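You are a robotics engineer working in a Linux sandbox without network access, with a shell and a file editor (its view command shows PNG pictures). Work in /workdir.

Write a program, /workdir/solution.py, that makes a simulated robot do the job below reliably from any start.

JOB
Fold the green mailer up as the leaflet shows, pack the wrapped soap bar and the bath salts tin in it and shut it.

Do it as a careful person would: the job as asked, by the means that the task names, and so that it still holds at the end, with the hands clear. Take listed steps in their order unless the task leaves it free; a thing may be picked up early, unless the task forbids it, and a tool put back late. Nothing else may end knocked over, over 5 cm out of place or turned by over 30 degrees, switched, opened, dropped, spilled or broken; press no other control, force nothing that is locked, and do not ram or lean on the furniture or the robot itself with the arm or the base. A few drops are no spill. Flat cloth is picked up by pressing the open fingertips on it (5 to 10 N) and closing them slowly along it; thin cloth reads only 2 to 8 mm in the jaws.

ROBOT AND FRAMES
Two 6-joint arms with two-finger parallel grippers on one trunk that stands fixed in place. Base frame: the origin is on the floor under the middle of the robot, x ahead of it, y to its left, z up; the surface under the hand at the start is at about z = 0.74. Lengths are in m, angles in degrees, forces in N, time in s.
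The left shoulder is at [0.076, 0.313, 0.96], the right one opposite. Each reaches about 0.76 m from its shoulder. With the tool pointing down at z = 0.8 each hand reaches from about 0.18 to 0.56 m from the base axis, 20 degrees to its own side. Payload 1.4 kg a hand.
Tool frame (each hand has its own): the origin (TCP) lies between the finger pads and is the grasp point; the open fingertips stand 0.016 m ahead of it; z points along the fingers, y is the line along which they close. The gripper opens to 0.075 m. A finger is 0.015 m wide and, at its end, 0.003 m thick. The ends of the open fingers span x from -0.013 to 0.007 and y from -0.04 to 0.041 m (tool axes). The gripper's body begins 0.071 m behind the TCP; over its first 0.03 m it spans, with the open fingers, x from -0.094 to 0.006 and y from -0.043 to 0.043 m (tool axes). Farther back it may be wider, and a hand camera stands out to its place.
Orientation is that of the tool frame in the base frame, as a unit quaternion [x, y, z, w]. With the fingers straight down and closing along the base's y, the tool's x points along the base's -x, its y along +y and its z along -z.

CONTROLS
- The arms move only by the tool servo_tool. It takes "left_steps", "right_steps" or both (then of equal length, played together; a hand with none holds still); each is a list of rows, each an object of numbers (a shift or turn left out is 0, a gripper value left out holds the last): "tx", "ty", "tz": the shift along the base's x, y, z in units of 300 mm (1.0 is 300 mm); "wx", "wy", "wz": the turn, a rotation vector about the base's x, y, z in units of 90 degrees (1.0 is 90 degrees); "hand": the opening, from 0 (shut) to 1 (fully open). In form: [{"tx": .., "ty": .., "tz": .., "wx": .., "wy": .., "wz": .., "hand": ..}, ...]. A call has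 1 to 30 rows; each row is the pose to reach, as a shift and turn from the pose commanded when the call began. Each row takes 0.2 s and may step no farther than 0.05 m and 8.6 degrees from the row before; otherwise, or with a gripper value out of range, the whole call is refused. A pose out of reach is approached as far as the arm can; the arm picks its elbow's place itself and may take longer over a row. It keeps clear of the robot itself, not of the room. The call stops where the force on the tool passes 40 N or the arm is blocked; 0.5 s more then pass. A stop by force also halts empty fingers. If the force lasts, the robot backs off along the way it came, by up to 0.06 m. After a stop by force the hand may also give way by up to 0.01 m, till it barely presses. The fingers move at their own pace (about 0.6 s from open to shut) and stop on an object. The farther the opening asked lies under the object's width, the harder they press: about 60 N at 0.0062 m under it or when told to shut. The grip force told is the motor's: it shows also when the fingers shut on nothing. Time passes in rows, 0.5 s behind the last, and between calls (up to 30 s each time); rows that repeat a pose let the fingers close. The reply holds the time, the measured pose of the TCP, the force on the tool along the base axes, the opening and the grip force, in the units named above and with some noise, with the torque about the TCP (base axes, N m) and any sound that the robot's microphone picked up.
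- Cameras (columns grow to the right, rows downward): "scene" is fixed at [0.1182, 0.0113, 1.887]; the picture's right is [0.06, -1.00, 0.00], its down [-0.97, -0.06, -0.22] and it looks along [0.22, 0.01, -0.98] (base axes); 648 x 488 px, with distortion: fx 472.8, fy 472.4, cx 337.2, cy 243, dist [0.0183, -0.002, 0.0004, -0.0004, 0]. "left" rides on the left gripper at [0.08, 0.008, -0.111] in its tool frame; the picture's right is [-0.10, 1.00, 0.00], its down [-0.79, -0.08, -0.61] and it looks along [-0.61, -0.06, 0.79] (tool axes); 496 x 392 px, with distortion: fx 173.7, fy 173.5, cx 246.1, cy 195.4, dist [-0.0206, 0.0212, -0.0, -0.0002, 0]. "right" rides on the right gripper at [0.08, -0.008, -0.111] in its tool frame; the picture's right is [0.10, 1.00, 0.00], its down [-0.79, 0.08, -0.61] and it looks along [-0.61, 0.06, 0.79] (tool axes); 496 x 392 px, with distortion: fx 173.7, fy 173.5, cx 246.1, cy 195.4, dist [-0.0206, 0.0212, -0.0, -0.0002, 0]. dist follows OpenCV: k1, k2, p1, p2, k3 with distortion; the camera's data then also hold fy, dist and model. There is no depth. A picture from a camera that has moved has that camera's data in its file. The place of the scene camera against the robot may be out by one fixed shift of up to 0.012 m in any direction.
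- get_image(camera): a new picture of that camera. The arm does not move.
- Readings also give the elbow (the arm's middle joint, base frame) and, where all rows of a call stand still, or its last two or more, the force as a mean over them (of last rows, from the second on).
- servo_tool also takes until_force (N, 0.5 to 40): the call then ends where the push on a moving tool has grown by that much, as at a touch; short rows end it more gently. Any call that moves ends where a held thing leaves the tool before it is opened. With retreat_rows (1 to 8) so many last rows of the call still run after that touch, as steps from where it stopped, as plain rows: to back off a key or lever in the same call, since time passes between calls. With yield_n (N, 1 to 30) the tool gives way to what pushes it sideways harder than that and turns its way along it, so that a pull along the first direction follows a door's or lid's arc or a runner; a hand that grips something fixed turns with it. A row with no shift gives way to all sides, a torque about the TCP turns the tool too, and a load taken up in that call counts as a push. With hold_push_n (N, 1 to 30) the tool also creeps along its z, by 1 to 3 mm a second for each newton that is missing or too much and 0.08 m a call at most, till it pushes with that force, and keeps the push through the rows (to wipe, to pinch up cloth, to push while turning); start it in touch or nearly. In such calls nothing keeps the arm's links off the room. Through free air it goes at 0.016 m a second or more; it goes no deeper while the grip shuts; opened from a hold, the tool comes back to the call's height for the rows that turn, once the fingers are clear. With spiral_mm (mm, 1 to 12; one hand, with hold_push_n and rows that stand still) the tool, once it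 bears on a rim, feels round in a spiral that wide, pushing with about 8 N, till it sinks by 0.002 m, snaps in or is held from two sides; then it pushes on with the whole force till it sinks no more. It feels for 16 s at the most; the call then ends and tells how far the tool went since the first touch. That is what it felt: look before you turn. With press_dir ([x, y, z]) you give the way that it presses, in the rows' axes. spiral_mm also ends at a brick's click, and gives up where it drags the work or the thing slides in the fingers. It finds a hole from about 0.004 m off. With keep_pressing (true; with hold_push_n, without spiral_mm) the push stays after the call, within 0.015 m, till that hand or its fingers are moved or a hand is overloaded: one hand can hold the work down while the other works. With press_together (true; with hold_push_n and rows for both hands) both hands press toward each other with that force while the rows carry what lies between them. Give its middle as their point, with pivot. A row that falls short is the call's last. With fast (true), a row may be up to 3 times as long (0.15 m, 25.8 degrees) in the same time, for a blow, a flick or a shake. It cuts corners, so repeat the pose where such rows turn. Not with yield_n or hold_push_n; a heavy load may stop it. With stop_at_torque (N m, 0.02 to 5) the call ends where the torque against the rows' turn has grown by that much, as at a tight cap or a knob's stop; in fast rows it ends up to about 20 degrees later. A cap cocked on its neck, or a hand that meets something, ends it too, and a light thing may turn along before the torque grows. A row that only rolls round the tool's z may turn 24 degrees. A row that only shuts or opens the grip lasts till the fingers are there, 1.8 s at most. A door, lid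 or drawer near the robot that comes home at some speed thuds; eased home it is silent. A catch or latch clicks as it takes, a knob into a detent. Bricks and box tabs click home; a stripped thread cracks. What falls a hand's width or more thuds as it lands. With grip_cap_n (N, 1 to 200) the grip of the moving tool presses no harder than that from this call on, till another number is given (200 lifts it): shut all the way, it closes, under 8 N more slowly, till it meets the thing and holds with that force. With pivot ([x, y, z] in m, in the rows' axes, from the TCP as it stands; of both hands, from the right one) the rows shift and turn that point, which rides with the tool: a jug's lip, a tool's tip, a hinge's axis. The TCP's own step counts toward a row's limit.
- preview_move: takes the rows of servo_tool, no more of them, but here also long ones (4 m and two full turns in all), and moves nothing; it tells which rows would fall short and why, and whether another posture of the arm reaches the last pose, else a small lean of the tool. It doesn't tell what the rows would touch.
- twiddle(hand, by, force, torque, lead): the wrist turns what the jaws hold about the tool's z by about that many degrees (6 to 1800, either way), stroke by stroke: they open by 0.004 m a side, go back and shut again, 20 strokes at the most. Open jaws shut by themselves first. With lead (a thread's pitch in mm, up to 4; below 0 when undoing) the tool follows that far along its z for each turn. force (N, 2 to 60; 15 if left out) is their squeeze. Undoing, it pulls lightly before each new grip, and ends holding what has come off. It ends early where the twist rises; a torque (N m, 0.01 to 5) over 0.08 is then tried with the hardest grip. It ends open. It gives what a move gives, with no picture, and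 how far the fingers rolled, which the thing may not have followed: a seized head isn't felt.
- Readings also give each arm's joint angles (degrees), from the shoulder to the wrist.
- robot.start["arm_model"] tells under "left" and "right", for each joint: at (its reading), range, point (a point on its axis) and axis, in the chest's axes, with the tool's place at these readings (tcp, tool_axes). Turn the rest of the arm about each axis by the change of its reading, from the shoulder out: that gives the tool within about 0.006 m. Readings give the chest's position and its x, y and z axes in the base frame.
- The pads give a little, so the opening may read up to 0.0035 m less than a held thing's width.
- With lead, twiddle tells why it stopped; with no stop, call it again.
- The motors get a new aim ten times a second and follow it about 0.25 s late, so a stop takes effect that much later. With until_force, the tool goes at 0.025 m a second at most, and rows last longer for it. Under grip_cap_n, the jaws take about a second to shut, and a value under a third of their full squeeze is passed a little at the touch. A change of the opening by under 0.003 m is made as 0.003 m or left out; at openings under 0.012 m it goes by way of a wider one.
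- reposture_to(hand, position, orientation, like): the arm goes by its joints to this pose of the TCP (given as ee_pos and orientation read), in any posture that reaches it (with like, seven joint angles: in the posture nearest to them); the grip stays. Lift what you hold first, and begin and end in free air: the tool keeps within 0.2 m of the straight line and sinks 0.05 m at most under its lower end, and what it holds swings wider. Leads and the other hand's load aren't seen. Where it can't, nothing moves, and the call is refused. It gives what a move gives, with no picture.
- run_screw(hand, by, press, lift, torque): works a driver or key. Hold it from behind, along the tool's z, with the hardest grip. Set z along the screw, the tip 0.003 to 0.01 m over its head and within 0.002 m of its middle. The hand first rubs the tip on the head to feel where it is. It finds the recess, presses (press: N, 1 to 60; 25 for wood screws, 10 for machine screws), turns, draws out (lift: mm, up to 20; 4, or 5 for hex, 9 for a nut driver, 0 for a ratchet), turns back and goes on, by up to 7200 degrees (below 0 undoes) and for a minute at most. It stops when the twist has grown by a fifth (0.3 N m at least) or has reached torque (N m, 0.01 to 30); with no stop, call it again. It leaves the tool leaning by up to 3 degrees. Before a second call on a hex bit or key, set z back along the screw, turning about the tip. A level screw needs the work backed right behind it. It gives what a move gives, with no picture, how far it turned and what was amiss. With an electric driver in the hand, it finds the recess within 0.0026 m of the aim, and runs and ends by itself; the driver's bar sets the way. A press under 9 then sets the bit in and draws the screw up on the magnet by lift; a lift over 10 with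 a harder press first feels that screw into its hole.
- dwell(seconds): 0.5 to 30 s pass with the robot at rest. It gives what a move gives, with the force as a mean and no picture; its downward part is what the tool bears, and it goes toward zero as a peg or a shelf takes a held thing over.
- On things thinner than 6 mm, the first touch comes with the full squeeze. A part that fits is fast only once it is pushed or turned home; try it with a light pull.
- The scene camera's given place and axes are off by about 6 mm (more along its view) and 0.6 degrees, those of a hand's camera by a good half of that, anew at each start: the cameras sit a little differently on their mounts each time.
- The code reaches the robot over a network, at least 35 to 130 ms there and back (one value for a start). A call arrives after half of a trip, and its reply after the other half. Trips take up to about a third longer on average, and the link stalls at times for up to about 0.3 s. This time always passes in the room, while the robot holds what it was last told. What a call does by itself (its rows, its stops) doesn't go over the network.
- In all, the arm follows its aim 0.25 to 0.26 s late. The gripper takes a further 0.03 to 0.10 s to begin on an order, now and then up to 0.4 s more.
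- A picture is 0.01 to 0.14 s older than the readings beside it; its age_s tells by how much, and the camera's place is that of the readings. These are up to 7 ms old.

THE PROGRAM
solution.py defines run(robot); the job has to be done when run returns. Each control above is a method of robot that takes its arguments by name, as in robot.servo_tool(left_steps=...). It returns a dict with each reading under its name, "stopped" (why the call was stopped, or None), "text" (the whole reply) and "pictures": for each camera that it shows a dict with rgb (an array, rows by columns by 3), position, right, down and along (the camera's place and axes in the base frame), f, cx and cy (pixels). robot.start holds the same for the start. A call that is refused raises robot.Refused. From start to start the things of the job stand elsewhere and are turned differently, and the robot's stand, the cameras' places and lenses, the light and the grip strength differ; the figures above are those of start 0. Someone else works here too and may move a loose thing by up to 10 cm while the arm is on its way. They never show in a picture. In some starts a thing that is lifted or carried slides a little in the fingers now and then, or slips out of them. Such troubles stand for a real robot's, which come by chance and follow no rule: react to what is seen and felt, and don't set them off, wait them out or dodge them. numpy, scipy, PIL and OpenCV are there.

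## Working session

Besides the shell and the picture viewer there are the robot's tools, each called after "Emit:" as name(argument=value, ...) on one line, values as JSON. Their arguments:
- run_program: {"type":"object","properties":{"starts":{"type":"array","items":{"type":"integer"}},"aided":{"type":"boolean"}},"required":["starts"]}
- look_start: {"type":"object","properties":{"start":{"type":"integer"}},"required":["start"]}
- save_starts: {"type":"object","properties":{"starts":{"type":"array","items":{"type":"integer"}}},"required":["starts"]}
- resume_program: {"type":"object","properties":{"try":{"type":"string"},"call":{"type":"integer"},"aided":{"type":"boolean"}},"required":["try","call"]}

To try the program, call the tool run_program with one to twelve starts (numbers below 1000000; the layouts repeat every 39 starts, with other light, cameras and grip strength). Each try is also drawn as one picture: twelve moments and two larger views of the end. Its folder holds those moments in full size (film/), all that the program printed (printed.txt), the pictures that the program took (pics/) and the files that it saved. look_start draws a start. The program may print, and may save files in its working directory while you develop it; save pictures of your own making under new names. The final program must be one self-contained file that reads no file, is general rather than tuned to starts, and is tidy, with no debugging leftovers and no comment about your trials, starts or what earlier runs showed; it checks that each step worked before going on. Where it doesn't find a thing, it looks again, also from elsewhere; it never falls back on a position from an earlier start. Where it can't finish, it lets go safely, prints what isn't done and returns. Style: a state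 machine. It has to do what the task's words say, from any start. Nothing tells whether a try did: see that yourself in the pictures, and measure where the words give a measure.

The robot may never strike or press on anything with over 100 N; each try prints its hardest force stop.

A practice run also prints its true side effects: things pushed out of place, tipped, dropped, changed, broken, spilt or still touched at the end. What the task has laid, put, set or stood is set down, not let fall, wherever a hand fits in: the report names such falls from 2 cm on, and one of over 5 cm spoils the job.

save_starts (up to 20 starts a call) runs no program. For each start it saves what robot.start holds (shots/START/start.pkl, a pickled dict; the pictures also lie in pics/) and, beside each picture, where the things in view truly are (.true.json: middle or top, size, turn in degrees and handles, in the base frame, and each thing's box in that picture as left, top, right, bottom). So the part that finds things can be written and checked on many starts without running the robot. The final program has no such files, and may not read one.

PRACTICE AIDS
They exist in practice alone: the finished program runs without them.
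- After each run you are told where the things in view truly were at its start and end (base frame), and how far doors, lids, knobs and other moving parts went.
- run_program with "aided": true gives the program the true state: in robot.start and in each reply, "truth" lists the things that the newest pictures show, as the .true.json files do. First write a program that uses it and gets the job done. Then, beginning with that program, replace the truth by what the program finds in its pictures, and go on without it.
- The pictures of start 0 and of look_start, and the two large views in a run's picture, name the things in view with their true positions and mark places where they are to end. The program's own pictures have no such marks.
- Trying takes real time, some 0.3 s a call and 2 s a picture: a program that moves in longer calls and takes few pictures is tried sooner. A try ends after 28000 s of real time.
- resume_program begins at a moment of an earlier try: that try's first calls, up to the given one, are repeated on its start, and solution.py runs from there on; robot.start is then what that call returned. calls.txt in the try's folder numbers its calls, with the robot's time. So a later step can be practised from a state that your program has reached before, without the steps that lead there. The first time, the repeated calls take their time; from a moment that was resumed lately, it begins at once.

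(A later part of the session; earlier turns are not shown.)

```bash
cd /workdir && cat src/h_fold.py src/i_walls.py src/j_lid.py
```

```text
    # ------------------------------------------------------------ hand poses about the mailer

    def axes(self, s, lean):
        """The axes of the hand on side s, for lean = (outward, toward the robot, twist).

        Upright and untwisted, the fingers close across the mailer's width and the camera is toward the robot;
        twisted by 90 degrees, the camera is on the hand's own side.
        """
        return self.box.pose.R @ rx(lean[1]) @ ry(s * lean[0]) @ rz(s * lean[2]) @ aim(-UP, (0, -1, 0))

    def key(self, s, x, y, z, lean, grip=0.0, **more):
        """A key at a place given in mm in the mailer's axes, with x counted toward the hand's own side."""
        return Key(self.box.at(s * x, y, z), self.axes(s, lean), grip, **more)

    def go(self, s, keys, **more):
        self.rig.move(**{HAND[s]: keys}, **more)

    def ready(self, s, grip=0.0):
        """Beside the mailer, with a good view of it."""
        return self.key(s, 190, -30, 110, (18, 5, 10), grip)

    @staticmethod
    def backed(key, by):
        """The key drawn back along the fingers."""
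        return Key(key.pose(vec(0, 0, -by)), key.pose.R, key.grip)

    @staticmethod
    def raised(key, by):
        return Key(key.pose.t + by * UP, key.pose.R, key.grip)

    def let_up(self, s):
        """The keys that take the pressing fingers off without dragging what they press on."""
        pose = self.rig.tip(HAND[s])
        return [Key(pose.t, pose.R, push=self.rig.keys[HAND[s]].push / 3), Key(pose.t + 0.015 * UP, pose.R)]

    def over_pin(self, s, purpose):
        x, y, lean, _ = PINS[purpose]
        return self.key(s, max(x, 10) + 5, min(y, 0) - 12, 100, lean)

    def unpin(self, then=None):
        """Takes the hand that holds the mailer down away."""
        if self.pinned:
            (s, purpose), self.pinned = self.pinned, None
            self.go(s, [*self.let_up(s), self.over_pin(s, purpose), then or self.ready(s)], settle=0 if then else 1)

    def pin(self, s, purpose):
        """Holds the base down with the shut fingers of this hand, out of the way of the other one's work."""
        if self.pinned == (s, purpose):
            return
        x, y, lean, force = PINS[purpose]
        over = self.over_pin(s, purpose)
        self.unpin(over if self.pinned and self.pinned[0] == s else None)
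        self.pinned = (s, purpose)
        self.go(s, [over, self.key(s, x, y, 40, lean), self.key(s, x, y, 12, lean),
                    self.key(s, x, y, 3, lean, speed=0.04), self.key(s, x, y, 1, lean, push=-force * UP, wait=1)],
                squeeze=40)
        self.see()

    # ------------------------------------------------------------ folding

    def tip_up(self, s, panel, edge, normal, lean, stages, force):
        """Bends an edge up off the table by friction: the overhanging fingers push against it and rise quickly.

        stages are the creases' angles on the way.
        """
        box, R = self.box, self.axes(s, lean)
        out = box.way(*unit((s * normal[0], normal[1], 0)))

        def key(point, gap, push=0.0, down=0.0, speed=0.03, wait=0):
            return Key(point + out * gap / 1000, R, 0.0, -push * out - down * UP, wait, speed)

        now = box.at(s * edge[0], edge[1], 0, panel)
        below = (now[2] - TABLE - 0.002) * UP
        foot, path = now - below, [box.folded(**stage).at(s * edge[0], edge[1], 0, panel) - below for stage in stages]
        gap = 2 + 1000 * below[2] * 0.3
        self.go(s, [key(foot + 0.07 * UP, gap + 9, speed=None), key(foot + 0.012 * UP, gap + 9, speed=0.1),
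                    key(foot, gap + 8), key(foot, gap + 8, 0, 3)])
        self.go(s, [key(foot, 2, force, 3), key(foot, 2, force, 0.5, wait=1)])
        self.go(s, [*[key(point, 2, force, speed=0.07) for point in path], key(path[-1], 2, force, wait=1),
                    key(path[-1], 6, speed=0.1), key(path[-1], 30, speed=0.1),
                    key(path[-1] + 0.04 * UP, 45, speed=None), self.ready(s)])

    def on_face(self, s, panel, plan, angle, rest, gap=0.0, speed=0.06):
        """The key at which the shut fingers hold a panel at this angle by its outer face.

        plan gives, for some angles, the hand's lean and the point of the panel that the fingertips bear on.
        """
        bent = self.box.folded(**{panel: angle})
        *lean, x, y = between(plan, angle)
        _, crease, axis, outline = PANELS[panel]
        lever = abs(np.cross((*axis, 0), mm(s * x, y, 0) - mm(*crease, 0))[2])
        sprung = np.clip(angle - rest, 0, YIELD + (1 - SET) * (angle - YIELD)) if angle > 0 else 0
        force = CREASE * CREASE_LENGTH[panel] * np.radians(sprung) / lever
        R = self.axes(s, lean)
        gap += bent.pierced(panel, Pose(bent.at(s * x, y, 0, panel), R)(FINGERS))
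        return Key(bent.at(s * x, y, -gap, panel), R, 0.0, force * bent.way(0, 0, 1, panel), speed=speed)

    def press_over(self, s, panel, plan, start, end, hold):
        """With the fingers behind a panel: folds it from start to end, holds it, and lets it spring back gently."""
        rest, sprung_to = self.box.angles[panel], SET * (end - YIELD) - 10
        self.go(s, [self.on_face(s, panel, plan, a, rest) for a in steps(start, end, 8)])
        self.rig.trim(HAND[s], self.box.folded(**{panel: end}).way(0, 0, 1, panel)[None])
        self.peek(s, f'pressed {panel} {end}')
        self.rig.wait(hold)
        back = [self.on_face(s, panel, plan, a, sprung_to + 22, speed=0.09) for a in steps(end, sprung_to, 10)]
        self.go(s, [*back, self.backed(back[-1], 0.07), self.ready(s)])
        self.see(**{panel: (88, 30)})

    def fold(self, s, panel, plan, end, hold):
        """Reaches behind a panel that stands off the table and folds it to this angle."""
        rest = self.box.angles[panel]
        behind = self.on_face(s, panel, plan, rest - 6, rest, gap=8)
        start = self.raised(behind, 0.07) if behind.pose.R[2, 2] < -0.7 else self.backed(behind, 0.07)
        self.go(s, [start, behind], settle=0)
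        self.press_over(s, panel, plan, rest - 6, end, hold)


    # ------------------------------------------------------------ the front and back walls

    def lift_front(self):
        self.pin(RIGHT, 'front')
        self.tip_up(LEFT, 'front', (45, -117.6), (0, -1), (20, -18, 90), [dict(front=a) for a in (20, 32, 44)], 5.5)
        self.see(front=(16, 18))

    def lift_lid(self):
        self.pin(RIGHT, 'lid')
        self.tip_up(LEFT, 'wingL', (104, 215.6), (0.345, 0.938), (8, 25, 70),
                    [dict(back=a / 4, lid=a) for a in (20, 35, 50)], 5)
        self.see(lid=(18, 20), back=(2, 8), wingL=(0, 12))

    def on_wing(self, back, lid, wing, grip, force=0.0, low=0.0, out=0.0, **more):
        """The key at which the left hand has the lid's left wing between its fingers."""
        box, slant = self.box.folded(back=back, lid=lid, wingL=wing), -18
        R = aim(box.way(cos(slant), sin(slant), 0, 'wingL'), box.way(0, -1, 0, 'wingL'))
        return Key(box.at(-94 - out * cos(slant), 178 - out * sin(slant), -low, 'wingL'), R, grip,
                   force * box.way(0, 0, 1, 'back'), **more)

    def fold_back_wall(self):
        """Takes the raised lid by its wing and folds the back wall over with it, the lid staying upright."""
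        self.pin(RIGHT, 'lid')
        lid, key = self.box.angles['lid'], self.on_wing
        self.go(LEFT, [key(0, lid, 42, 0.046, low=16, out=out, speed=speed)
                       for out, speed in ((90, None), (45, 0.08), (3, 0.05))])
        self.go(LEFT, [key(3, lid + 5, 37, 0.02, low=5, speed=0.04), key(5, lid + 10, 30, 0.006, speed=0.04)])
        self.go(LEFT, key(5, lid + 10, 30, 0.0, wait=5), squeeze=40)
        self.peek(LEFT, 'gripped')
        self.go(LEFT, [key(a, lid + 12, 26, 0.0, 0.8) for a in steps(10, 55, 10)] +
                [key(a, np.interp(a, (55, 160), (lid + 12, -68)), 22, 0.0, np.interp(a, (140, 160), (2, 3.5)))
                 for a in steps(63, 160, 10)], speed=0.08)
        self.rig.trim('left', self.box.folded(back=160).way(0, 0, 1, 'back')[None])
        self.peek(LEFT, 'back over')
        self.rig.wait(12)
        self.go(LEFT, [key(a, np.interp(a, (88, 160), (-24, -68)), np.interp(a, (88, 160), (0, 22)), 0.0,
                           np.interp(a, (88, 160), (0, 2))) for a in steps(150, 88, 10)], speed=0.08)
        self.go(LEFT, [key(88, -24, 0, 0.04, wait=3), key(88, -24, 5, 0.04, out=70),
                       self.key(LEFT, 220, 60, 150, (50, 0, 20)), self.ready(LEFT)])
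        self.see(back=(86, 25), lid=(-30, 25), wingL=(8, 20))

    def fold_front_wall(self):
        """Pushes the raised front wall up by its edge, then over by its face."""
        self.pin(RIGHT, 'wall')
        box, rest = self.box, self.box.angles['front']

        def key(angle, gap, push=0.0, down=0.0, lift=0.0, speed=0.04):
            edge = box.folded(front=angle).at(-40, -117.6, 0, 'front')
            return Key(edge + box.way(0, -gap / 1000) + (lift - 0.008) * UP,
                       self.axes(LEFT, between(FRONT_PLAN, angle)[:3]), 0.0,
                       push * box.way(0, 1, 0.5 * (angle > rest)) - down * UP, speed=speed)

        self.go(LEFT, [key(rest, 10, lift=0.07, speed=None), key(rest, 10, lift=0.02, speed=0.08), key(rest, 10),
                       key(rest, 10, 0, 1), key(rest, 2, 3, 1), key(rest, 2, 3)])
        self.go(LEFT, [key(a, 2, np.interp(a, (40, 60), (3, 2.5))) for a in steps(rest, 60, 5)])
        self.peek(LEFT, '60')
        self.press_over(LEFT, 'front', FRONT_PLAN, 70, 150, 10)

    def touch_up(self, s, panel):
        """Pushes a wall that leans outward upright."""
        self.pin(-s, 'side')
        rest, plan = self.box.angles[panel], FRONT_PLAN if panel == 'front' else BACK_PLAN
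        behind = self.on_face(s, panel, plan, rest - 4, rest, gap=7)
        start = self.backed(behind, 0.07)
        self.go(s, [start, behind, *[self.on_face(s, panel, plan, a, rest - 12) for a in (rest, 97)]])
        self.rig.trim(HAND[s], self.box.way(0, 1)[None], most=0.006)
        self.peek(s, 'touch up')
        self.go(s, [behind, start, self.ready(s)])
        self.see(**{panel: (88, 12)})

    # ------------------------------------------------------------ the side walls

    def fold_ear(self, s, wall):
        self.pin(-s, 'side')
        self.fold(s, f'ear{wall}{LETTER[s]}', FRONT_EAR_PLAN if wall == 'F' else BACK_EAR_PLAN, 156, 5)

    def lift_flap(self, s):
        self.pin(-s, 'side')
        top, inner = 'top' + LETTER[s], 'inner' + LETTER[s]
        self.tip_up(s, inner, (217, -30), (1, 0), (-20, 10, 0), [{top: a / 2, inner: a / 2} for a in (20, 35, 50)], 5)
        self.see(**{top: (8, 10), inner: (8, 16)})

    def on_flap(self, s, outer, top, inner, reach, side, force, opening=0.0, off=3.5, **more):
        """The key at which one finger bears on the inner wall, reach mm from its crease, with these creases' angles."""
        letter = LETTER[s]
        box = self.box.folded(**{'outer' + letter: outer, 'top' + letter: top, 'inner' + letter: inner})
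        R = self.axes(s, (side, 12, 0))
        out = R[:, 1] * np.sign(R[:, 1] @ box.way(s, 0))
        way = unit(box.way(0, 0, 1, 'top' + letter) + box.way(0, 0, 1, 'inner' + letter))
        return Key(box.at(s * (157.6 + reach), -8, -off, 'inner' + letter) + out * opening / 2000, R, opening / 1000,
                   force * way, **more)

    def roll_side(self, s):
        """Slides under the raised flap, stands the outer wall up and rolls the inner wall in over the ears."""
        def flap(*a, **more):
            return self.on_flap(s, *a, **more)

        self.pin(-s, 'side')
        self.go(s, [self.key(s, 245, -20, 60, (30, 10, 0)), self.key(s, 236, -8, 14, (54, 10, 0)),
                    *[self.key(s, x, -8, z, (54, 10, 0), speed=0.05) for x, z in ((230, 4), (200, 3), (170, 4))]])
        self.go(s, [flap(15, 10, 42, 11, 52, 1.5), flap(35, 10, 40, 11, 45, 1.5), flap(55, 10, 35, 11, 38, 1.5),
                    flap(75, 10, 32, 10, 32, 1.5), flap(91, 12, 28, 10, 28, 1.5)], speed=0.06)
        self.peek(s, 'outer up')
        self.go(s, [flap(91, 35, 28, 10, 24, 3.5, 38, wait=2), flap(91, 65, 28, 10, 18, 4, 38, off=2.5),
                    flap(91, 92, 28, 10, 10, 4, 38, off=1.5), flap(90, 90, 45, 22, 5, 3, 38, off=1)], speed=0.04)
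        self.peek(s, '135')
        self.go(s, [flap(90, 90, 60, 32, 2, 2.5, 30, off=1), flap(90, 90, 75, 40, 0, 2, 22, off=1)], speed=0.04)
        self.peek(s, 'rolled')
        self.go(s, [self.key(s, 88.4, y, z, (0, front, 0), 0.018)
                    for y, z, front in ((-8, 22, 15), (10, 30, 35), (30, 30, 52))], speed=0.06)
        self.peek(s, 'leaned')
        lean, clicks = (0, 52, 0), self.rig.clicks
        for force in (12, 16):
            self.go(s, self.key(s, 88.4, 30, 28, lean, wait=7), squeeze=3)
            self.peek(s, 'pinched')
            self.go(s, self.key(s, 88.4, 30, 21, lean, push=-force * UP, wait=3), speed=0.02)
            self.peek(s, 'pressed')
            self.go(s, self.key(s, 88.4, 30, 28, lean, 0.016, wait=2), speed=0.04)
            if self.rig.clicks > clicks:
                break
        self.go(s, [self.key(s, 88.4, 30, 30, lean, 0.03, wait=1), self.key(s, 88.4, 0, 90, (0, 40, 0), 0.03),
                    self.ready(s)], squeeze=40)
        self.see(**{name + LETTER[s]: (90, 10) for name in ('outer', 'top', 'inner')})



    # ------------------------------------------------------------ the lid's flaps

    def on_tuck(self, lid, tuck, grip, out=0.0, askew=0.0, **more):
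        """The key at which the left hand has the tuck flap's left end between its fingers."""
        box, slant = self.box.folded(lid=lid, tuck=tuck), 15
        R = box.panels['tuck'].R @ ry(askew) @ aim((cos(slant), -sin(slant), 0), (0, -1, 0))
        return Key(box.at(-58, 249, 0, 'tuck') - R[:, 2] * out / 1000, R, grip, **more)

    def fold_tuck(self, end=112):
        """Takes the tuck flap by its end and rolls it over."""
        self.pin(RIGHT, 'side')
        lid, tuck, key = self.box.angles['lid'], self.box.angles['tuck'], self.on_tuck
        self.go(LEFT, [key(lid + 12, tuck - 12, 0.06, 90, 22), key(lid + 4, tuck, 0.06, 45, 18),
                       key(lid + 4, tuck, 0.06, 0, 8, speed=0.06), key(lid + 5, tuck, 0.03)])
        self.go(LEFT, key(lid + 5, tuck, 0.0, wait=5), squeeze=40)
        self.peek(LEFT, 'tuck gripped')
        self.go(LEFT, [key(np.interp(a, (60, end), (lid + 5, 66 - end)), a, 0.0) for a in steps(tuck, end, 10)],
                speed=0.08)
        self.peek(LEFT, 'tuck over')
        self.rig.wait(2)
        rest = SET * (end - YIELD)
        self.go(LEFT, [key(np.interp(a, (rest, end), (lid, 66 - end)), a, 0.0) for a in steps(end, rest, 10)], speed=0.08)
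        self.go(LEFT, [key(lid, rest, 0.03, wait=2, speed=0.08), key(lid, rest, 0.03, 45, speed=0.08),
                       key(lid + 8, rest, 0.03, 80, 15), self.ready(LEFT)])
        self.see(tuck=(58, 30), lid=(lid, 15))

    def at_wing(self, s, out, front, opening, **more):
        """The key at which the foremost fingertip stands this far (mm) out from the wing's crease and before the lid."""
        box, slant = self.box, 5
        R = box.panels['lid'].R @ ry(-s * 15) @ aim((-s * cos(slant), -sin(slant), 0), (0, -1, 0))
        across = R[:, 1] * np.sign(R[:, 1] @ box.way(0, 0, 1, 'lid'))
        return Key(box.at(s * (82.6 + out), 173, front, 'lid') - across * opening / 2000, R, opening / 1000, **more)

    def fold_wing(self, s, gap=21, hold=6):
        """Sweeps a wing round with one finger, the other passing behind the lid, and pinches it over."""
        self.pin(-s, 'side' if s == LEFT else 'wing')
        rest, lid = self.box.angles['wing' + LETTER[s]], self.box.angles['lid']

        def key(*a, **more):
            return self.at_wing(s, *a, **more)

        behind = 53 * sin(rest) - 20
        self.go(s, [key(110, behind + 40, 10), key(85, behind, 10), key(42, behind, 10, speed=0.08)])
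        sweep = [key(42 * cos(a) + 2, 42 * sin(a) + np.interp(a, (0, 20, 45, 75, 100), (-2, 8, 10, 3, 0)),
                     np.interp(a, (20, 75), (10, 56))) for a in steps(rest, 105, 15)]
        self.go(s, sweep, speed=0.06)
        self.peek(s, 'swept')
        self.go(s, [key(-24, 32, 48), key(-31, 22, 34)], speed=0.05, squeeze=20)
        self.peek(s, 'under')
        self.go(s, key(-36, gap - 10, gap, wait=2), speed=0.04)
        self.peek(s, 'pinched')
        self.rig.wait(hold)
        self.go(s, [key(-30, 24, 36), key(-12, 38, 50), key(12, 40, 50), key(70, 50, 50)], speed=0.08)
        self.go(s, self.ready(s))
        self.see(lid=(lid - 3, 15), **{'wing' + LETTER[s]: (92, 30)})

    # ------------------------------------------------------------ shutting

    def on_lid(self, lid, force, gap=0.0, reach=95, drag=0.0, **more):
        """The key at which the left hand's shut fingers hold the lid at this angle by its outer face."""
        box, R = self.box.folded(lid=lid), self.axes(LEFT, (42, 0, 0))
        gap += box.pierced('lid', Pose(box.at(0, 118 + reach, 0, 'lid'), R)(FINGERS))
        return Key(box.at(0, 118 + reach, -gap, 'lid'), R, 0.0, force * box.way(0, -drag, 1, 'lid'), **more)

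    def crease_lid(self):
        """Swings the lid down, its wings going inside, while the other hand keeps the mailer from sliding."""
        self.unpin()
        lid, lean = self.box.angles['lid'], (38, 23, 100)

        def swing(first, last):
            return [self.on_lid(a, np.interp(a, (lid, 10), (0, 1)), 0, np.interp(a, (0, 85), (98, 75)), np.interp(a, (0, 25), (0, 1)))
                    for a in steps(first, last, 10)]

        behind = self.on_lid(lid, 0, 12)
        self.rig.move(left=[self.key(LEFT, 160, 100, 200, (42, 10, 0)),
                            Key(behind.pose.t + self.box.way(-0.06, 0.01, 0.05), behind.pose.R), behind],
                      right=[self.key(RIGHT, 60, -100, 100, lean), self.key(RIGHT, -8, -78, 38, lean), self.key(RIGHT, -8, -60, 36, lean)])
        self.peek(-1, 'behind')
        self.rig.move(speed=0.06, left=swing(lid, 30), right=self.key(RIGHT, -8, -60, 36, lean, push=self.box.way(0, 0.6)))
        self.peek(-1, '30'); rep(self, 'right')
        self.go(RIGHT, [self.key(RIGHT, -8, -75, 36, lean), self.key(RIGHT, 90, -110, 70, lean), self.ready(RIGHT)])
        self.peek(-1, 'alone')
        self.go(LEFT, swing(30, 74), speed=0.06)
        self.peek(-1, '74')
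        self.rig.wait(3)
        back = [self.on_lid(a, 0.5, 0, 75) for a in (60, 45, 30, 22)]
        self.go(LEFT, [*back, self.raised(back[-1], 0.05), self.ready(LEFT)], speed=0.08)
        self.see(lid=(42, 25))

    def astride(self, lid, tuck, force, gap=0.0, **more):
        """The key at which the right hand has one fingertip on the tuck flap and the other on or over the lid."""
        box, opening = self.box.folded(lid=lid, tuck=tuck), 0.046
        across = box.way(0, cos(ASTRIDE[1]), sin(ASTRIDE[1]))
        reach = ((opening - 0.003) * -across @ box.way(0, 0, 1, 'lid')) / sin(tuck)
        tip = box.at(0, 227.3 + (38 if tuck < 95 else min(42, 1000 * reach)), -1 - gap, 'tuck')
        return Key(tip + across * opening / 2, self.axes(RIGHT, ASTRIDE), opening, force * box.way(0, 0, 1, 'tuck'), **more)

    def over_lid(self, lid, force, gap=0.0, **more):
        """The key at which the rear finger of the open right hand holds the lid down."""
        box, opening = self.box.folded(lid=lid), 0.072
        across = box.way(0, cos(ASTRIDE[1]), sin(ASTRIDE[1]))
        return Key(box.at(0, 186, -2 - gap, 'lid') - across * opening / 2, self.axes(RIGHT, ASTRIDE), opening,
                   force * box.way(0, 0, 1, 'lid'), **more)

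    def tuck_in(self):
        """With the left hand behind the mailer, the right one bends the tuck flap in and takes the lid down."""
        lid, tuck, lean = self.box.angles['lid'], self.box.angles['tuck'], (48, 0, 90)
        self.go(LEFT, [self.key(LEFT, 140, 110, 100, lean), self.key(LEFT, -50, 116, 40, lean), self.key(LEFT, -60, 112, 8, lean),
                     self.key(LEFT, -60, 90, 4, lean, speed=0.04), self.key(LEFT, -60, 90, 2, lean, push=-6 * UP)])
        start = self.astride(lid, tuck, 0, 12)
        self.go(RIGHT, [self.backed(start, 0.06), start])
        self.peek(1, 'at tuck'); rep(self, 'left')
        self.go(RIGHT, [self.astride(lid, tuck + 15, 0.8), self.astride(min(lid, 44), 90, 1.6), self.astride(44, 114, 2.2)],
                speed=0.04)
        self.peek(1, 'bent')
        self.go(RIGHT, [self.astride(56, 115, 2.1), self.astride(65, 112, 1.8)], speed=0.04)
        self.peek(1, 'entered')
        self.go(RIGHT, [self.over_lid(68, 0.8, wait=2), self.over_lid(78, 1.5), self.over_lid(90, 3), self.over_lid(91, 6)],
                speed=0.04)
        self.peek(1, 'down')
        self.rig.wait(6)
        self.go(RIGHT, [*self.let_up(RIGHT), self.over_lid(90, 0, 70), self.ready(RIGHT)])
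        self.go(LEFT, [*self.let_up(LEFT), self.key(LEFT, -45, 115, 40, lean), self.key(LEFT, 60, 110, 150, lean), self.ready(LEFT)])
        self.see(lid=(91, 45), tuck=(88, 35))
```

```bash
cd /workdir && cat exp/dev.py exp/ops.py exp/seq.py mk.py; echo ------; cat tmp/dry.py; echo -----; cat tmp/region.py; echo ----; cat tmp/r2.py; echo -----; cat tmp/base.py; echo ----; cat lg last
```

```text
import pickle, builtins, base64, time, zlib
np.set_printoptions(precision=4, suppress=True, linewidth=220)
def note(*a):
    with open('log.txt','a') as f: builtins.print(*a,file=f)
TNAME={'front wall':'front','back wall':'back','lid':'lid','tuck flap':'tuck'}
for _s,_n in (('right','R'),('left','L')):
    for _a,_b in (('outer wall','outer'),('wall top','top'),('inner wall','inner'),('front ear','earF'),('back ear','earB'),('lid wing','wing')): TNAME[f'{_s} {_a}']=_b+_n
class Spy:
    """dev: counts calls, keeps the truth"""
    def __init__(s,robot,start=None,n=0): s.r=robot; s.start=start or robot.start; s.n=n; s.truth={}; s.fresh={}; s.Refused=robot.Refused
    def __getattr__(s,k):
        if k.startswith('__') or k=='r': raise AttributeError(k)
        def f(**kw):
            out=getattr(s.r,k)(**kw); s.n+=1
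            if k=='servo_tool':
                s.fresh={}
                for l in out['text'].split('\n'):
                    if not l.startswith(('clock','left_','right_','chest','left joints','right joints')): note('   TEXT',s.n,l)
            for t in out.get('truth',[]) if k=='get_image' else []:
                n=t['name'].replace('green mailer ',''); n=TNAME.get(n,n); s.truth[n]=t; s.fresh[n]=t
            return out
        return f
    def __getstate__(s): return {k:v for k,v in s.__dict__.items() if k not in('r','Refused')}
    def __setstate__(s,d): s.__dict__.update(d)
def tstr(T):
    m=T.get('green mailer'); s=f"M {m['centre']} yaw {m['yaw']} tilt {m['tilt']} " if m else ''
    return s+' '.join(f"{k}={T[k]['now']:.0f}" for k in NAMES if k in T and abs(T[k]['now'])>=0.5)
def tell(job,tag='',cams=('scene',)):
    vs=[job.rig.look(c) for c in cams]; note(f'[{job.rig.robot.n}]',tag,tstr(job.rig.robot.fresh)); return vs
def rep(job,name,tag=''):
    rig=job.rig; e=rig.tip(name).minus(rig.keys[name].pose)
    loc=job.box.pose.inverse()(rig.tip(name).t)*1000 if job.box is not None else ''
    note(f'   [{rig.robot.n}]',tag,name,'tip',np.round(rig.tip(name).t,4),'box',np.round(loc,1),'err',np.round(e[:3]*1000,1),np.round(np.degrees(e[3:]),1),'F',rig.reply[name+'_ft_force'],'w',rig.width(name))
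def true_box(job):
    T=job.rig.robot.truth; m=T['green mailer']
    return Mailer.lying(*m['centre'][:2],m['yaw'],{k:T[k]['now'] for k in NAMES[1:] if k in T})
def _enc(o):
    if type(o).__name__ in ('Pose','Arm','Rig','Key','Mailer','Job','Spy','Edge','Thing'):
        return {'__cls__':type(o).__name__,'d':{k:_enc(v) for k,v in (o.__getstate__() if isinstance(o,Spy) else o.__dict__).items() if k not in('start','views')}}
    if isinstance(o,dict): return {k:_enc(v) for k,v in o.items() if k not in('pictures',)}
    if isinstance(o,(list,tuple)): return type(o)(_enc(v) for v in o)
    return o
def _dec(o):
    if isinstance(o,dict) and '__cls__' in o:
        c=globals()[o['__cls__']]; x=c.__new__(c); x.__dict__.update({k:_dec(v) for k,v in o['d'].items()}); return x
    if isinstance(o,dict): return {k:_dec(v) for k,v in o.items()}
    if isinstance(o,(list,tuple)): return type(o)(_dec(v) for v in o)
    return o
def save(job,tag=''):
    n=job.rig.robot.n; pickle.dump(_enc(job),open(f'state_{n}.pkl','wb')); note(f'SAVED call {n} t={job.rig.reply["clock"]}',tag)
def begin(robot):
    if STATE is None: return Job(Spy(robot))
    job=_dec(pickle.loads(zlib.decompress(base64.b64decode(STATE)))); job.rig.robot.r=robot; job.rig.robot.Refused=robot.Refused; return job
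_look=Rig.look
def _look2(self,name):
    v=_look(self,name); n=self.robot.n
    pickle.dump(dict(name=name,rgb=v.rgb,t=v.pose.t,R=v.pose.R,f=v.f,c=v.c,k=v.k,truth=dict(self.robot.fresh),tips={h:(self.tip(h).t,self.tip(h).R,self.width(h)) for h in SIDES},q={h:self.arms[h].q for h in SIDES}),open(f'view_{n:04d}_{name}.pkl','wb'))
    return v
Rig.look=_look2
def run(robot):
    job=begin(robot)
    try: main(job)
    except Exception:
        import traceback; note(traceback.format_exc())
    save(job,'end')
def true_pose(job):
    T=job.rig.robot.truth; m=T['green mailer']; F=job.rig.robot.fresh
    yaw=m['yaw']
    ax=[(F[k]['pivot'],mm(*p,0)) for k,p in (('outerL',(-90.8,0)),('outerR',(90.8,0))) if k in F]
    if len(ax)==2: yaw=(yaw+yaw+wrap(heading(np.subtract(ax[1][0],ax[0][0]))-yaw))/2
    return Mailer.lying(*m['centre'][:2],yaw).pose
def sync(job,tag='',cams=('scene',)):
    """dev: the box from the truth"""
    vs=tell(job,tag,cams); T=job.rig.robot.truth
    if not hasattr(job,'shift'): job.shift=job.box.pose@true_pose(job).inverse()
    job.box=Mailer(job.shift@true_pose(job),{k:T[k]['now'] for k in NAMES[1:] if k in T}); return vs
def _peek(job,s,tag):
    tell(job,tag,(HAND[s],)); rep(job,HAND[s])
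Job.peek=_peek
def obs(job,tag=''):
    sync(job,tag,('left','right','scene'))
def fine(job,*names): note('     ',' '.join(f"{k}={job.rig.robot.truth[k]['now']}" for k in names))
Job.see=lambda job,tag='': obs(job,tag)
def dry(job,**angles):
    if 'DRY' in globals(): job.box=job.box.folded(**angles)
L,R_=LEFT,RIGHT
SEQ=[('lift_front',),('lift_lid',),('fold_back_wall',),('fold_front_wall',),('fold_ear',L,'B'),('fold_ear',L,'F'),('fold_ear',R_,'B'),('fold_ear',R_,'F'),
('touch_up',R_,'front'),('touch_up',R_,'back'),('lift_flap',R_),('roll_side',R_),('touch_up',L,'front'),('touch_up',L,'back'),('lift_flap',L),('roll_side',L),
('fold_tuck',),('fold_wing',L),('fold_wing',R_),('crease_lid',),('tuck_in',)]
def main(job):
    job.box=Mailer.lying(0.38,0,-90); job.pinned=None
    for n,s in (('left',L),('right',R_)): job.rig.keys[n]=job.ready(s); job.rig.arms[n].q=job.rig.arms[n].angles_for(job.ready(s).pose,job.rig.arms[n].q)[0]; cmd[n]=(job.rig.arms[n].q,0)
    for st in SEQ:
        print('==',st); getattr(job,st[0])(*st[1:])
#!/usr/bin/env python3
"""mk.py exp.py [state.pkl] : builds a development solution.py"""
import sys,glob,base64,zlib,os
src=''.join(open(f).read() for f in sorted(glob.glob('/workdir/src/[a-y]_*.py')))
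st='None' if len(sys.argv)<3 else repr(base64.b64encode(zlib.compress(open(sys.argv[2],'rb').read())).decode())
ops=open('/workdir/exp/ops.py').read() if os.path.exists('/workdir/exp/ops.py') else ''
open('/workdir/solution.py','w').write(src+open('/workdir/exp/dev.py').read()+f'\nSTATE={st}\n'+ops+open(sys.argv[1]).read())
compile(open('/workdir/solution.py').read(),'solution.py','exec')
------
"""dry.py exp.py state.pkl : runs main(job) without the robot; prints reach room and clearances per move"""
exec(open('/workdir/tmp/plan.py').read())
src=open('/workdir/exp/dev.py').read()
exec(src[:src.index('_look=Rig.look')].replace("def note(*a):\n    with open('log.txt','a') as f: builtins.print(*a,file=f)","note=print"))
DRY=True
job=_dec(pickle.load(open(sys.argv[2],'rb')))
for n in SIDES: ARMS[n]=job.rig.arms[n]
def nothing(*a,**k): return None
sync=obs=tell=rep=save=nothing; Job.peek=nothing
def arm_points(name,q,opening):
    arm=job.rig.arms[name]; _,P,A=arm.chain(q+arm.errors[:6])
    fore=unit(P[2]-P[3]); n=np.cross(A[3],fore); n*=np.sign(n[2]); el=P[2]+0.06*n-0.06*fore
    C=np.array(_cyl(P[4],P[4]-0.06*A[4],0.031)+_cyl(P[3]-0.036*A[3],P[3]+0.036*A[3],0.031)+_cyl(P[3],P[4],0.028)+_cyl(P[3],el,0.032)+_cyl(el,P[2],0.045)+_cyl(P[2]-0.05*A[2],P[2]+0.05*A[2],0.035)+_cyl(P[2],P[1],0.035))
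    return arm.tip_pose(q)(cloud(opening)),C
cmd={n:(job.rig.arms[n].q+job.rig.arms[n].give(job.rig.arms[n].q,job.rig.keys[n].push),job.rig.width(n)) for n in SIDES}
T=[0.0]
def move(self,speed=0.15,settle=1,squeeze=None,**paths):
    paths={n:p if isinstance(p,list) else [p] for n,p in paths.items()}; rows=self.rows(paths,speed)
    N=len(next(iter(rows.values()))); T[0]+=0.2*(N+settle)+0.6; worst={n:{} for n in paths}; rm={n:(99,0) for n in paths}; gap=(99,0)
    for i in range(N):
        for n in paths:
            arm=self.arms[n]; pose,g,push=rows[n][i]; q_,r=arm.angles_for(pose,arm.q); rm[n]=min(rm[n],(r,i)); arm.q=q_ if r>-8 else arm.q
            if 'VERB' in globals(): print(i,n[0],np.round(np.degrees(q_)),round(r))
            cmd[n]=(arm.q+arm.give(arm.q,push),cmd[n][1] if g is None else g); self.reply[n+'_width']=cmd[n][1]
            if job.box is not None:
                H,C=arm_points(n,arm.q,cmd[n][1]); P=np.vstack([H[cloud(cmd[n][1])[:,2]<-TIPZ],C])
                for k in NAMES[1:]:
                    if job.box.panels[k](OUTLINE[k])[:,2].max()>TABLE+0.004: worst[n][k]=min(worst[n].get(k,(99,0)),(pdist(P,job.box,k).min(),i))
                worst[n]['table']=min(worst[n].get('table',(99,0)),((P[:,2].min()-TABLE)*1000,i))
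        if i%2==0 or i==N-1:
            A,B=(np.vstack(arm_points(n,*cmd[n]))[::2] for n in SIDES)
            gap=min(gap,(cKDTree(A).query(B,distance_upper_bound=0.1)[0].min()*1000,i))
            A,B=(np.vstack(arm_points(n,self.arms[n].q,cmd[n][1]))[::2] for n in SIDES)
            gap=min(gap,(cKDTree(A).query(B,distance_upper_bound=0.1)[0].min()*1000+0.01,i))
    for n,p in paths.items():
        self.keys[n]=p[-1]; f=sys._getframe(1)
        while f.f_code.co_name in('go','<lambda>'): f=f.f_back
        if rm[n][0]<8 or gap[0]<35 or min([v[0] for v in worst[n].values()]+[9])<8: print(f'{f.f_code.co_name}:{f.f_lineno} {n[0]} rows {N} room {rm[n][0]:.0f}@{rm[n][1]}'+(' !!!' if rm[n][0]<3 else ''),f'arm {gap[0]:.0f}@{gap[1]}'+(' !!!' if gap[0]<30 else '') if gap[0]<60 else '',' '.join(f'{k}{v[0]:.0f}@{v[1]}' for k,v in sorted(worst[n].items(),key=lambda kv:kv[1]) if v[0]<8))
TIPZ=0.022
Rig.move=move; Rig.trim=nothing; Rig.wait=nothing;  Rig.look=nothing
exec(open('/workdir/exp/ops.py').read().replace('Job.peek=_peek','').replace('Job.see=','_see=').replace('def obs(','def _obs('))
def _dsee(self,**k): self.box=self.box.folded(**{n:v[0] for n,v in k.items()})
Job.see=_dsee
exec(compile(open(sys.argv[1]).read(),sys.argv[1],'exec'))
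main(job); print('time',round(T[0]))
-----
"""region.py stepfilter : reach room of each step over a grid of box places"""
exec(open('/workdir/tmp/plan.py').read())
src=open('/workdir/exp/dev.py').read()
exec(src[:src.index('_look=Rig.look')].replace("def note(*a):\n    with open('log.txt','a') as f: builtins.print(*a,file=f)","note=print"))
job=_dec(pickle.load(open('/workdir/runs/017_start8/state_49.pkl','rb')))
for a in job.rig.arms.values(): a.errors=np.zeros(16); a.tip_in_camera=a.mount(a.errors).inverse()@TIP
def nothing(*a,**k): return None
REC={}; cur=[None]; B=Mailer.lying(0.38,0,-90); inv=B.pose.inverse()
def move(self,speed=0.15,settle=1,squeeze=None,**paths):
    paths={n:p if isinstance(p,list) else [p] for n,p in paths.items()}; rows=self.rows(paths,0.3); f=sys._getframe(1)
    while f.f_code.co_name in('go','<lambda>'): f=f.f_back
    for n,r in rows.items():
        for k,(pose,g,push) in enumerate(r):
            if k%3==2 or k==len(r)-1: REC[cur[0]].append((n,inv@pose,g,inv.R@push,f.f_lineno,dict(job.box.angles)))
        self.keys[n]=paths[n][-1]
Rig.move=move; Rig.trim=nothing; Rig.wait=nothing; Job.peek=nothing; rep=nothing
Rig.tip=lambda self,n: self.keys[n].pose
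def _dsee(self,**k): self.box=self.box.folded(**{n:v[0] for n,v in k.items()})
Job.see=_dsee
exec(open('/workdir/exp/seq.py').read())
job.box=B; job.pinned=None
for n,s in (('left',LEFT),('right',RIGHT)): job.rig.keys[n]=job.ready(s)
READY={n:inv@job.rig.keys[n].pose for n in SIDES}
for st in SEQ:
    cur[0]=' '.join(map(str,st)); REC[cur[0]]=[]; getattr(job,st[0])(*st[1:])
SEED={n:job.rig.arms[n].angles_for(B.pose@READY[n],job.rig.arms[n].q)[0] for n in SIDES}
def evaluate(step,x,y,yaw):
    P=Mailer.lying(x,y,yaw).pose; q=dict(SEED); worst=(99,0,'')
    for n,pose,g,push,line,_ in REC[step]:
        a=job.rig.arms[n]; q_,r=a.angles_for(P@pose,q[n])
        if r>-50:
            c=q_+a.give(q_,P.R@push); r=min(r,np.degrees(np.minimum(c-a.range[:,0],a.range[:,1]-c).min()),(np.degrees(min(c[2],q_[2]))-10)/2.5)
        if r<worst[0]: worst=(r,line,n[0])
        if r<-5: break
        q[n]=q_
    return worst
if __name__=='__main__':
    import re,multiprocessing as mp
    names=[k for k in REC if re.search(sys.argv[1],k)]
    xs=eval(sys.argv[2]); ys=eval(sys.argv[3]); yaws=eval(sys.argv[4])
    def one(a): return min((evaluate(k,*a)+(k,) for k in names))
    G=[(x,y,w) for w in yaws for y in ys for x in xs]
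    with mp.Pool(2) as p: out=dict(zip(G,p.map(one,G)))
    print('x:',xs)
    for w in yaws:
        for y in ys: print(f'yaw {w} y {y:5.2f}:',' '.join(f'{max(out[x,y,w][0],-9):3.0f}{out[x,y,w][2]}{out[x,y,w][1]:<4}' for x in xs))
----
__name__='x'
exec(open('/workdir/tmp/region.py').read())
def trace(step,x,y,yaw,hand=None):
    P=Mailer.lying(x,y,yaw).pose; q=dict(SEED); print('--',step,x,y,yaw)
    for n,pose,g,push,line,ang in REC[step]:
        if hand and n!=hand: continue
        a=job.rig.arms[n]; q_,r=a.angles_for(P@pose,q[n]); T=P@pose
        balls=T(HAND_BALLS[:,:3])-HAND_BALLS[:,3:]; cl=np.maximum(balls[:,0]-BODY_FRONT,balls[:,2]-BODY_TOP).min()*1000
        print(line,n[0],np.round(pose.t*1000).astype(int),np.round(np.degrees(q_)).astype(int),round(r),'body',round(cl))
        if r>-8: q[n]=q_
if len(sys.argv)>1:
    for p in eval(sys.argv[2]): trace(sys.argv[1],*p,sys.argv[3] if len(sys.argv)>3 else None)
-----
import pickle,glob,sys,json
exec(''.join(open(f).read() for f in sorted(glob.glob('/workdir/src/[a-y]_*.py'))))
np.set_printoptions(precision=3,suppress=True,linewidth=200)
note=print
def loadview(f):
    d=pickle.load(open(f,'rb'))
    v=View(dict(rgb=d['rgb'],position=d['t'],right=d['R'][:,0],down=d['R'][:,1],along=d['R'][:,2],f=d['f'][0],fy=d['f'][1],cx=d['c'][0],cy=d['c'][1],dist=d['k']),d['name']); v.d=d
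    if 'q' in d and d['name']!='scene': v.q=d['q'][d['name']]
    return v
def startof(s): return pickle.load(open(f'/workdir/shots/{s}/start.pkl','rb'))
def mkview(d):
    v=View(dict(rgb=d['rgb'],position=d['t'],right=d['R'][:,0],down=d['R'][:,1],along=d['R'][:,2],f=d['f'][0],fy=d['f'][1],cx=d['c'][0],cy=d['c'][1],dist=d['k']),d['name']); v.d=d; return v
def survey(s):
    L=pickle.load(open(sorted(glob.glob(f'/workdir/runs/*_start{s}/survey.pkl'))[-1],'rb')); (t,yaw),T=L[-1],L[-2]
    B=Mailer.lying(t[0],t[1],yaw); m=T['green mailer']; shift=B.pose@Mailer.lying(*m['centre'][:2],m['yaw']).pose.inverse()
    return [mkview(d) for d in L[:-2]],B,T,shift
----
#!/bin/bash
# lg [width] [drop-regex]: logs of the last run(s)
for d in $(ls -d /workdir/runs/* | grep "$(ls -d /workdir/runs/* | tail -1 | sed 's/_start.*//')"); do echo "== $d"; cat $d/log.txt | sed -E "s/ (${2:-zzz})=[-0-9]+//g" | cut -c1-${1:-230}; done
#!/bin/bash
# last cols scale [glob] : montage of the last run's pictures
d=$(ls -d /workdir/runs/* | tail -1)
python3 /workdir/tmp/mont.py /workdir/tmp/m.png $1 $2 $(ls $d/pics/${3:-*}.png | tail -${4:-12})
```

```bash
cd /workdir && cat exp/e65.py; echo ------; cat exp/e14.py; echo -----; cat exp/e70.py; echo; cat tmp/tr.py; ls runs | tail -30
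```

```text
def carry(job,s,pos,yaw,tilt,width,goal,gyaw):
    rig=job.rig; R=hand_axes(yaw,tilt); G=hand_axes(gyaw,tilt); p=job.shift(vec(*pos[:2],TABLE+0.005))
    job.go(s,[Key(p+0.1*UP,R,0.075),Key(p+0.03*UP,R,0.075),Key(p,R,0.075,speed=0.05)]); job.peek(s,'at thing')
    job.go(s,Key(p,R,0.0,wait=7),squeeze=20); job.peek(s,'gripped')
    g=job.box.at(*goal,6); side=job.box.at(s*170,0,0)
    job.go(s,[Key(p+0.03*UP,R,speed=0.06),Key(vec(*side[:2],TABLE+0.1),G),Key(g+0.085*UP,G)]); job.peek(s,'over')
    job.go(s,[Key(g+0.01*UP,G,speed=0.08),Key(g,G,push=-2*UP,speed=0.03,wait=1)]); job.peek(s,'down')
    job.go(s,[Key(g,G,width+0.007,wait=3),Key(g+0.09*UP,G,width+0.007,speed=0.08),job.ready(s)])
def main(job):
    rig=job.rig; s=-1; sync(job)
    T=rig.robot.truth; so=T['wrapped soap bar']; R=hand_axes(-50,25); p=job.shift(vec(*so['centre'][:2],TABLE+0.018)); g=vec(0.45,0.30,TABLE+0.018)
    job.go(-1,[Key(p+0.08*UP,R,0.0),Key(p+0.01*UP,R),Key(p,R,push=-4*UP,speed=0.03,wait=1),Key(g,R,push=-4*UP,speed=0.06),Key(g+0.05*UP,R),job.ready(-1)]); obs(job,'slid')
    so=T['wrapped soap bar']; ti=T['bath salts tin']; note(so,ti)
    if 'DRY' in globals(): so['centre']=g
    carry(job,-1,so['centre'],(so['yaw']+90)%180-90,20,0.046,(-20,3),job.box.yaw+90); obs(job,'soap'); note(T['wrapped soap bar'])
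    carry(job,1,ti['centre'],10,20,0.051,(38,0),job.box.yaw+180); obs(job,'tin'); note(T['bath salts tin']); save(job)
    job.shut(); obs(job,'shut'); save(job); rig.wait(20); obs(job,'later')
------
def main(job):
    rig=job.rig; sgn=1
    for force,speed,out,w,rot in ((8,0.06,0,0,0),(8,0.015,0,0,0),(8,0.15,0,0,0),(16,0.06,0,0,0),(3,0.06,0,0,0),(8,0.06,0,0.05,0),(8,0.06,20,0,0),(8,0.06,-10,0,0),(8,0.06,0,0,1),(8,0.06,0,0,1)):
        sync(job); b=job.box; d0=vec(sgn*0.05,0,0); sgn=-sgn
        P={}
        for s,name in HAND.items():
            d=d0*(s if rot else 1)
            R=hand_axes(s*45,out); p=b.at(s*180,0,1); fr=0.5*force*unit(d)
            P[name]=[[Key(p+0.02*UP,R,w),Key(p,R,speed=0.06),Key(p,R,push=-force*UP)]]+[[Key(p+d*k/2,R,push=fr-force*UP,speed=speed)] for k in (1,2)]+[[Key(p+d,R,push=-force*UP),Key(p+d,R),Key(p+d+0.02*UP,R)]]
        note('force',force,'speed',speed,'out',out,'w',w,'rot',rot)
        for i in range(4):
            rig.move(**{n:p[i] for n,p in P.items()})
            if i==3: break
            rig.look('scene'); T=rig.robot.truth
            note('   ',(rig.tip('left').t*1000).round(1),(rig.tip('right').t*1000).round(1),T['innerL']['centre'][0],T['innerR']['centre'][0],T['green mailer']['centre'],T['green mailer']['yaw'],rig.reply['left_ft_force'],rig.reply['right_ft_force'])
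    note(rig.robot.servo_tool(left_steps=[dict(tx=-0.1*k) for k in range(1,9)])['text'])
-----
def main(job):
    shots=job.survey()
    pickle.dump([dict(name=v.name,rgb=v.rgb,t=v.pose.t,R=v.pose.R,f=v.f,c=v.c,k=v.k) for v in [job.rig.look(n) for n in ('scene',*SIDES)]+shots]+[dict(job.rig.robot.truth),(job.box.pose.t,job.box.yaw)],open('survey.pkl','wb'))
    note(tstr(job.rig.robot.truth))

import json,pickle,numpy as np
def truth(s):
    T={}
    for c in ['scene','left','right']:
        for t in json.load(open(f'shots/{s}/pics/000_{c}.true.json'))['things']:
            T.setdefault(t['name'],t)
    return T
if __name__=='__main__':
  for s in range(39):
    T=truth(s); d=pickle.load(open(f'shots/{s}/start.pkl','rb'))
    m=T['green mailer']; so=T.get('wrapped soap bar',{}); ti=T.get('bath salts tin',{})
    p=d['pictures']['scene']
    print(s,m['centre'],m['size'],m['yaw'],'soap',so.get('centre'),so.get('size'),so.get('yaw'),'tin',ti.get('centre'),ti.get('size'),'cam',np.round(p['position'],2),p['f'],p['rgb'].shape[:2])
  names=set()
  for s in range(39): names|=set(truth(s))
  print(names)
064_start8
065_start8
066_start8
067_start8
068_start8
069_start8
070_start8
071_start8
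072_start8
073_start8
074_start8
075_start8
076_start8
077_start8
078_start8
079_start8
080_start8
081_start8
082_start8
083_start8
084_start8
085_start8
086_start1
086_start13
086_start14
086_start19
086_start26
086_start37
086_start5
086_start7
```

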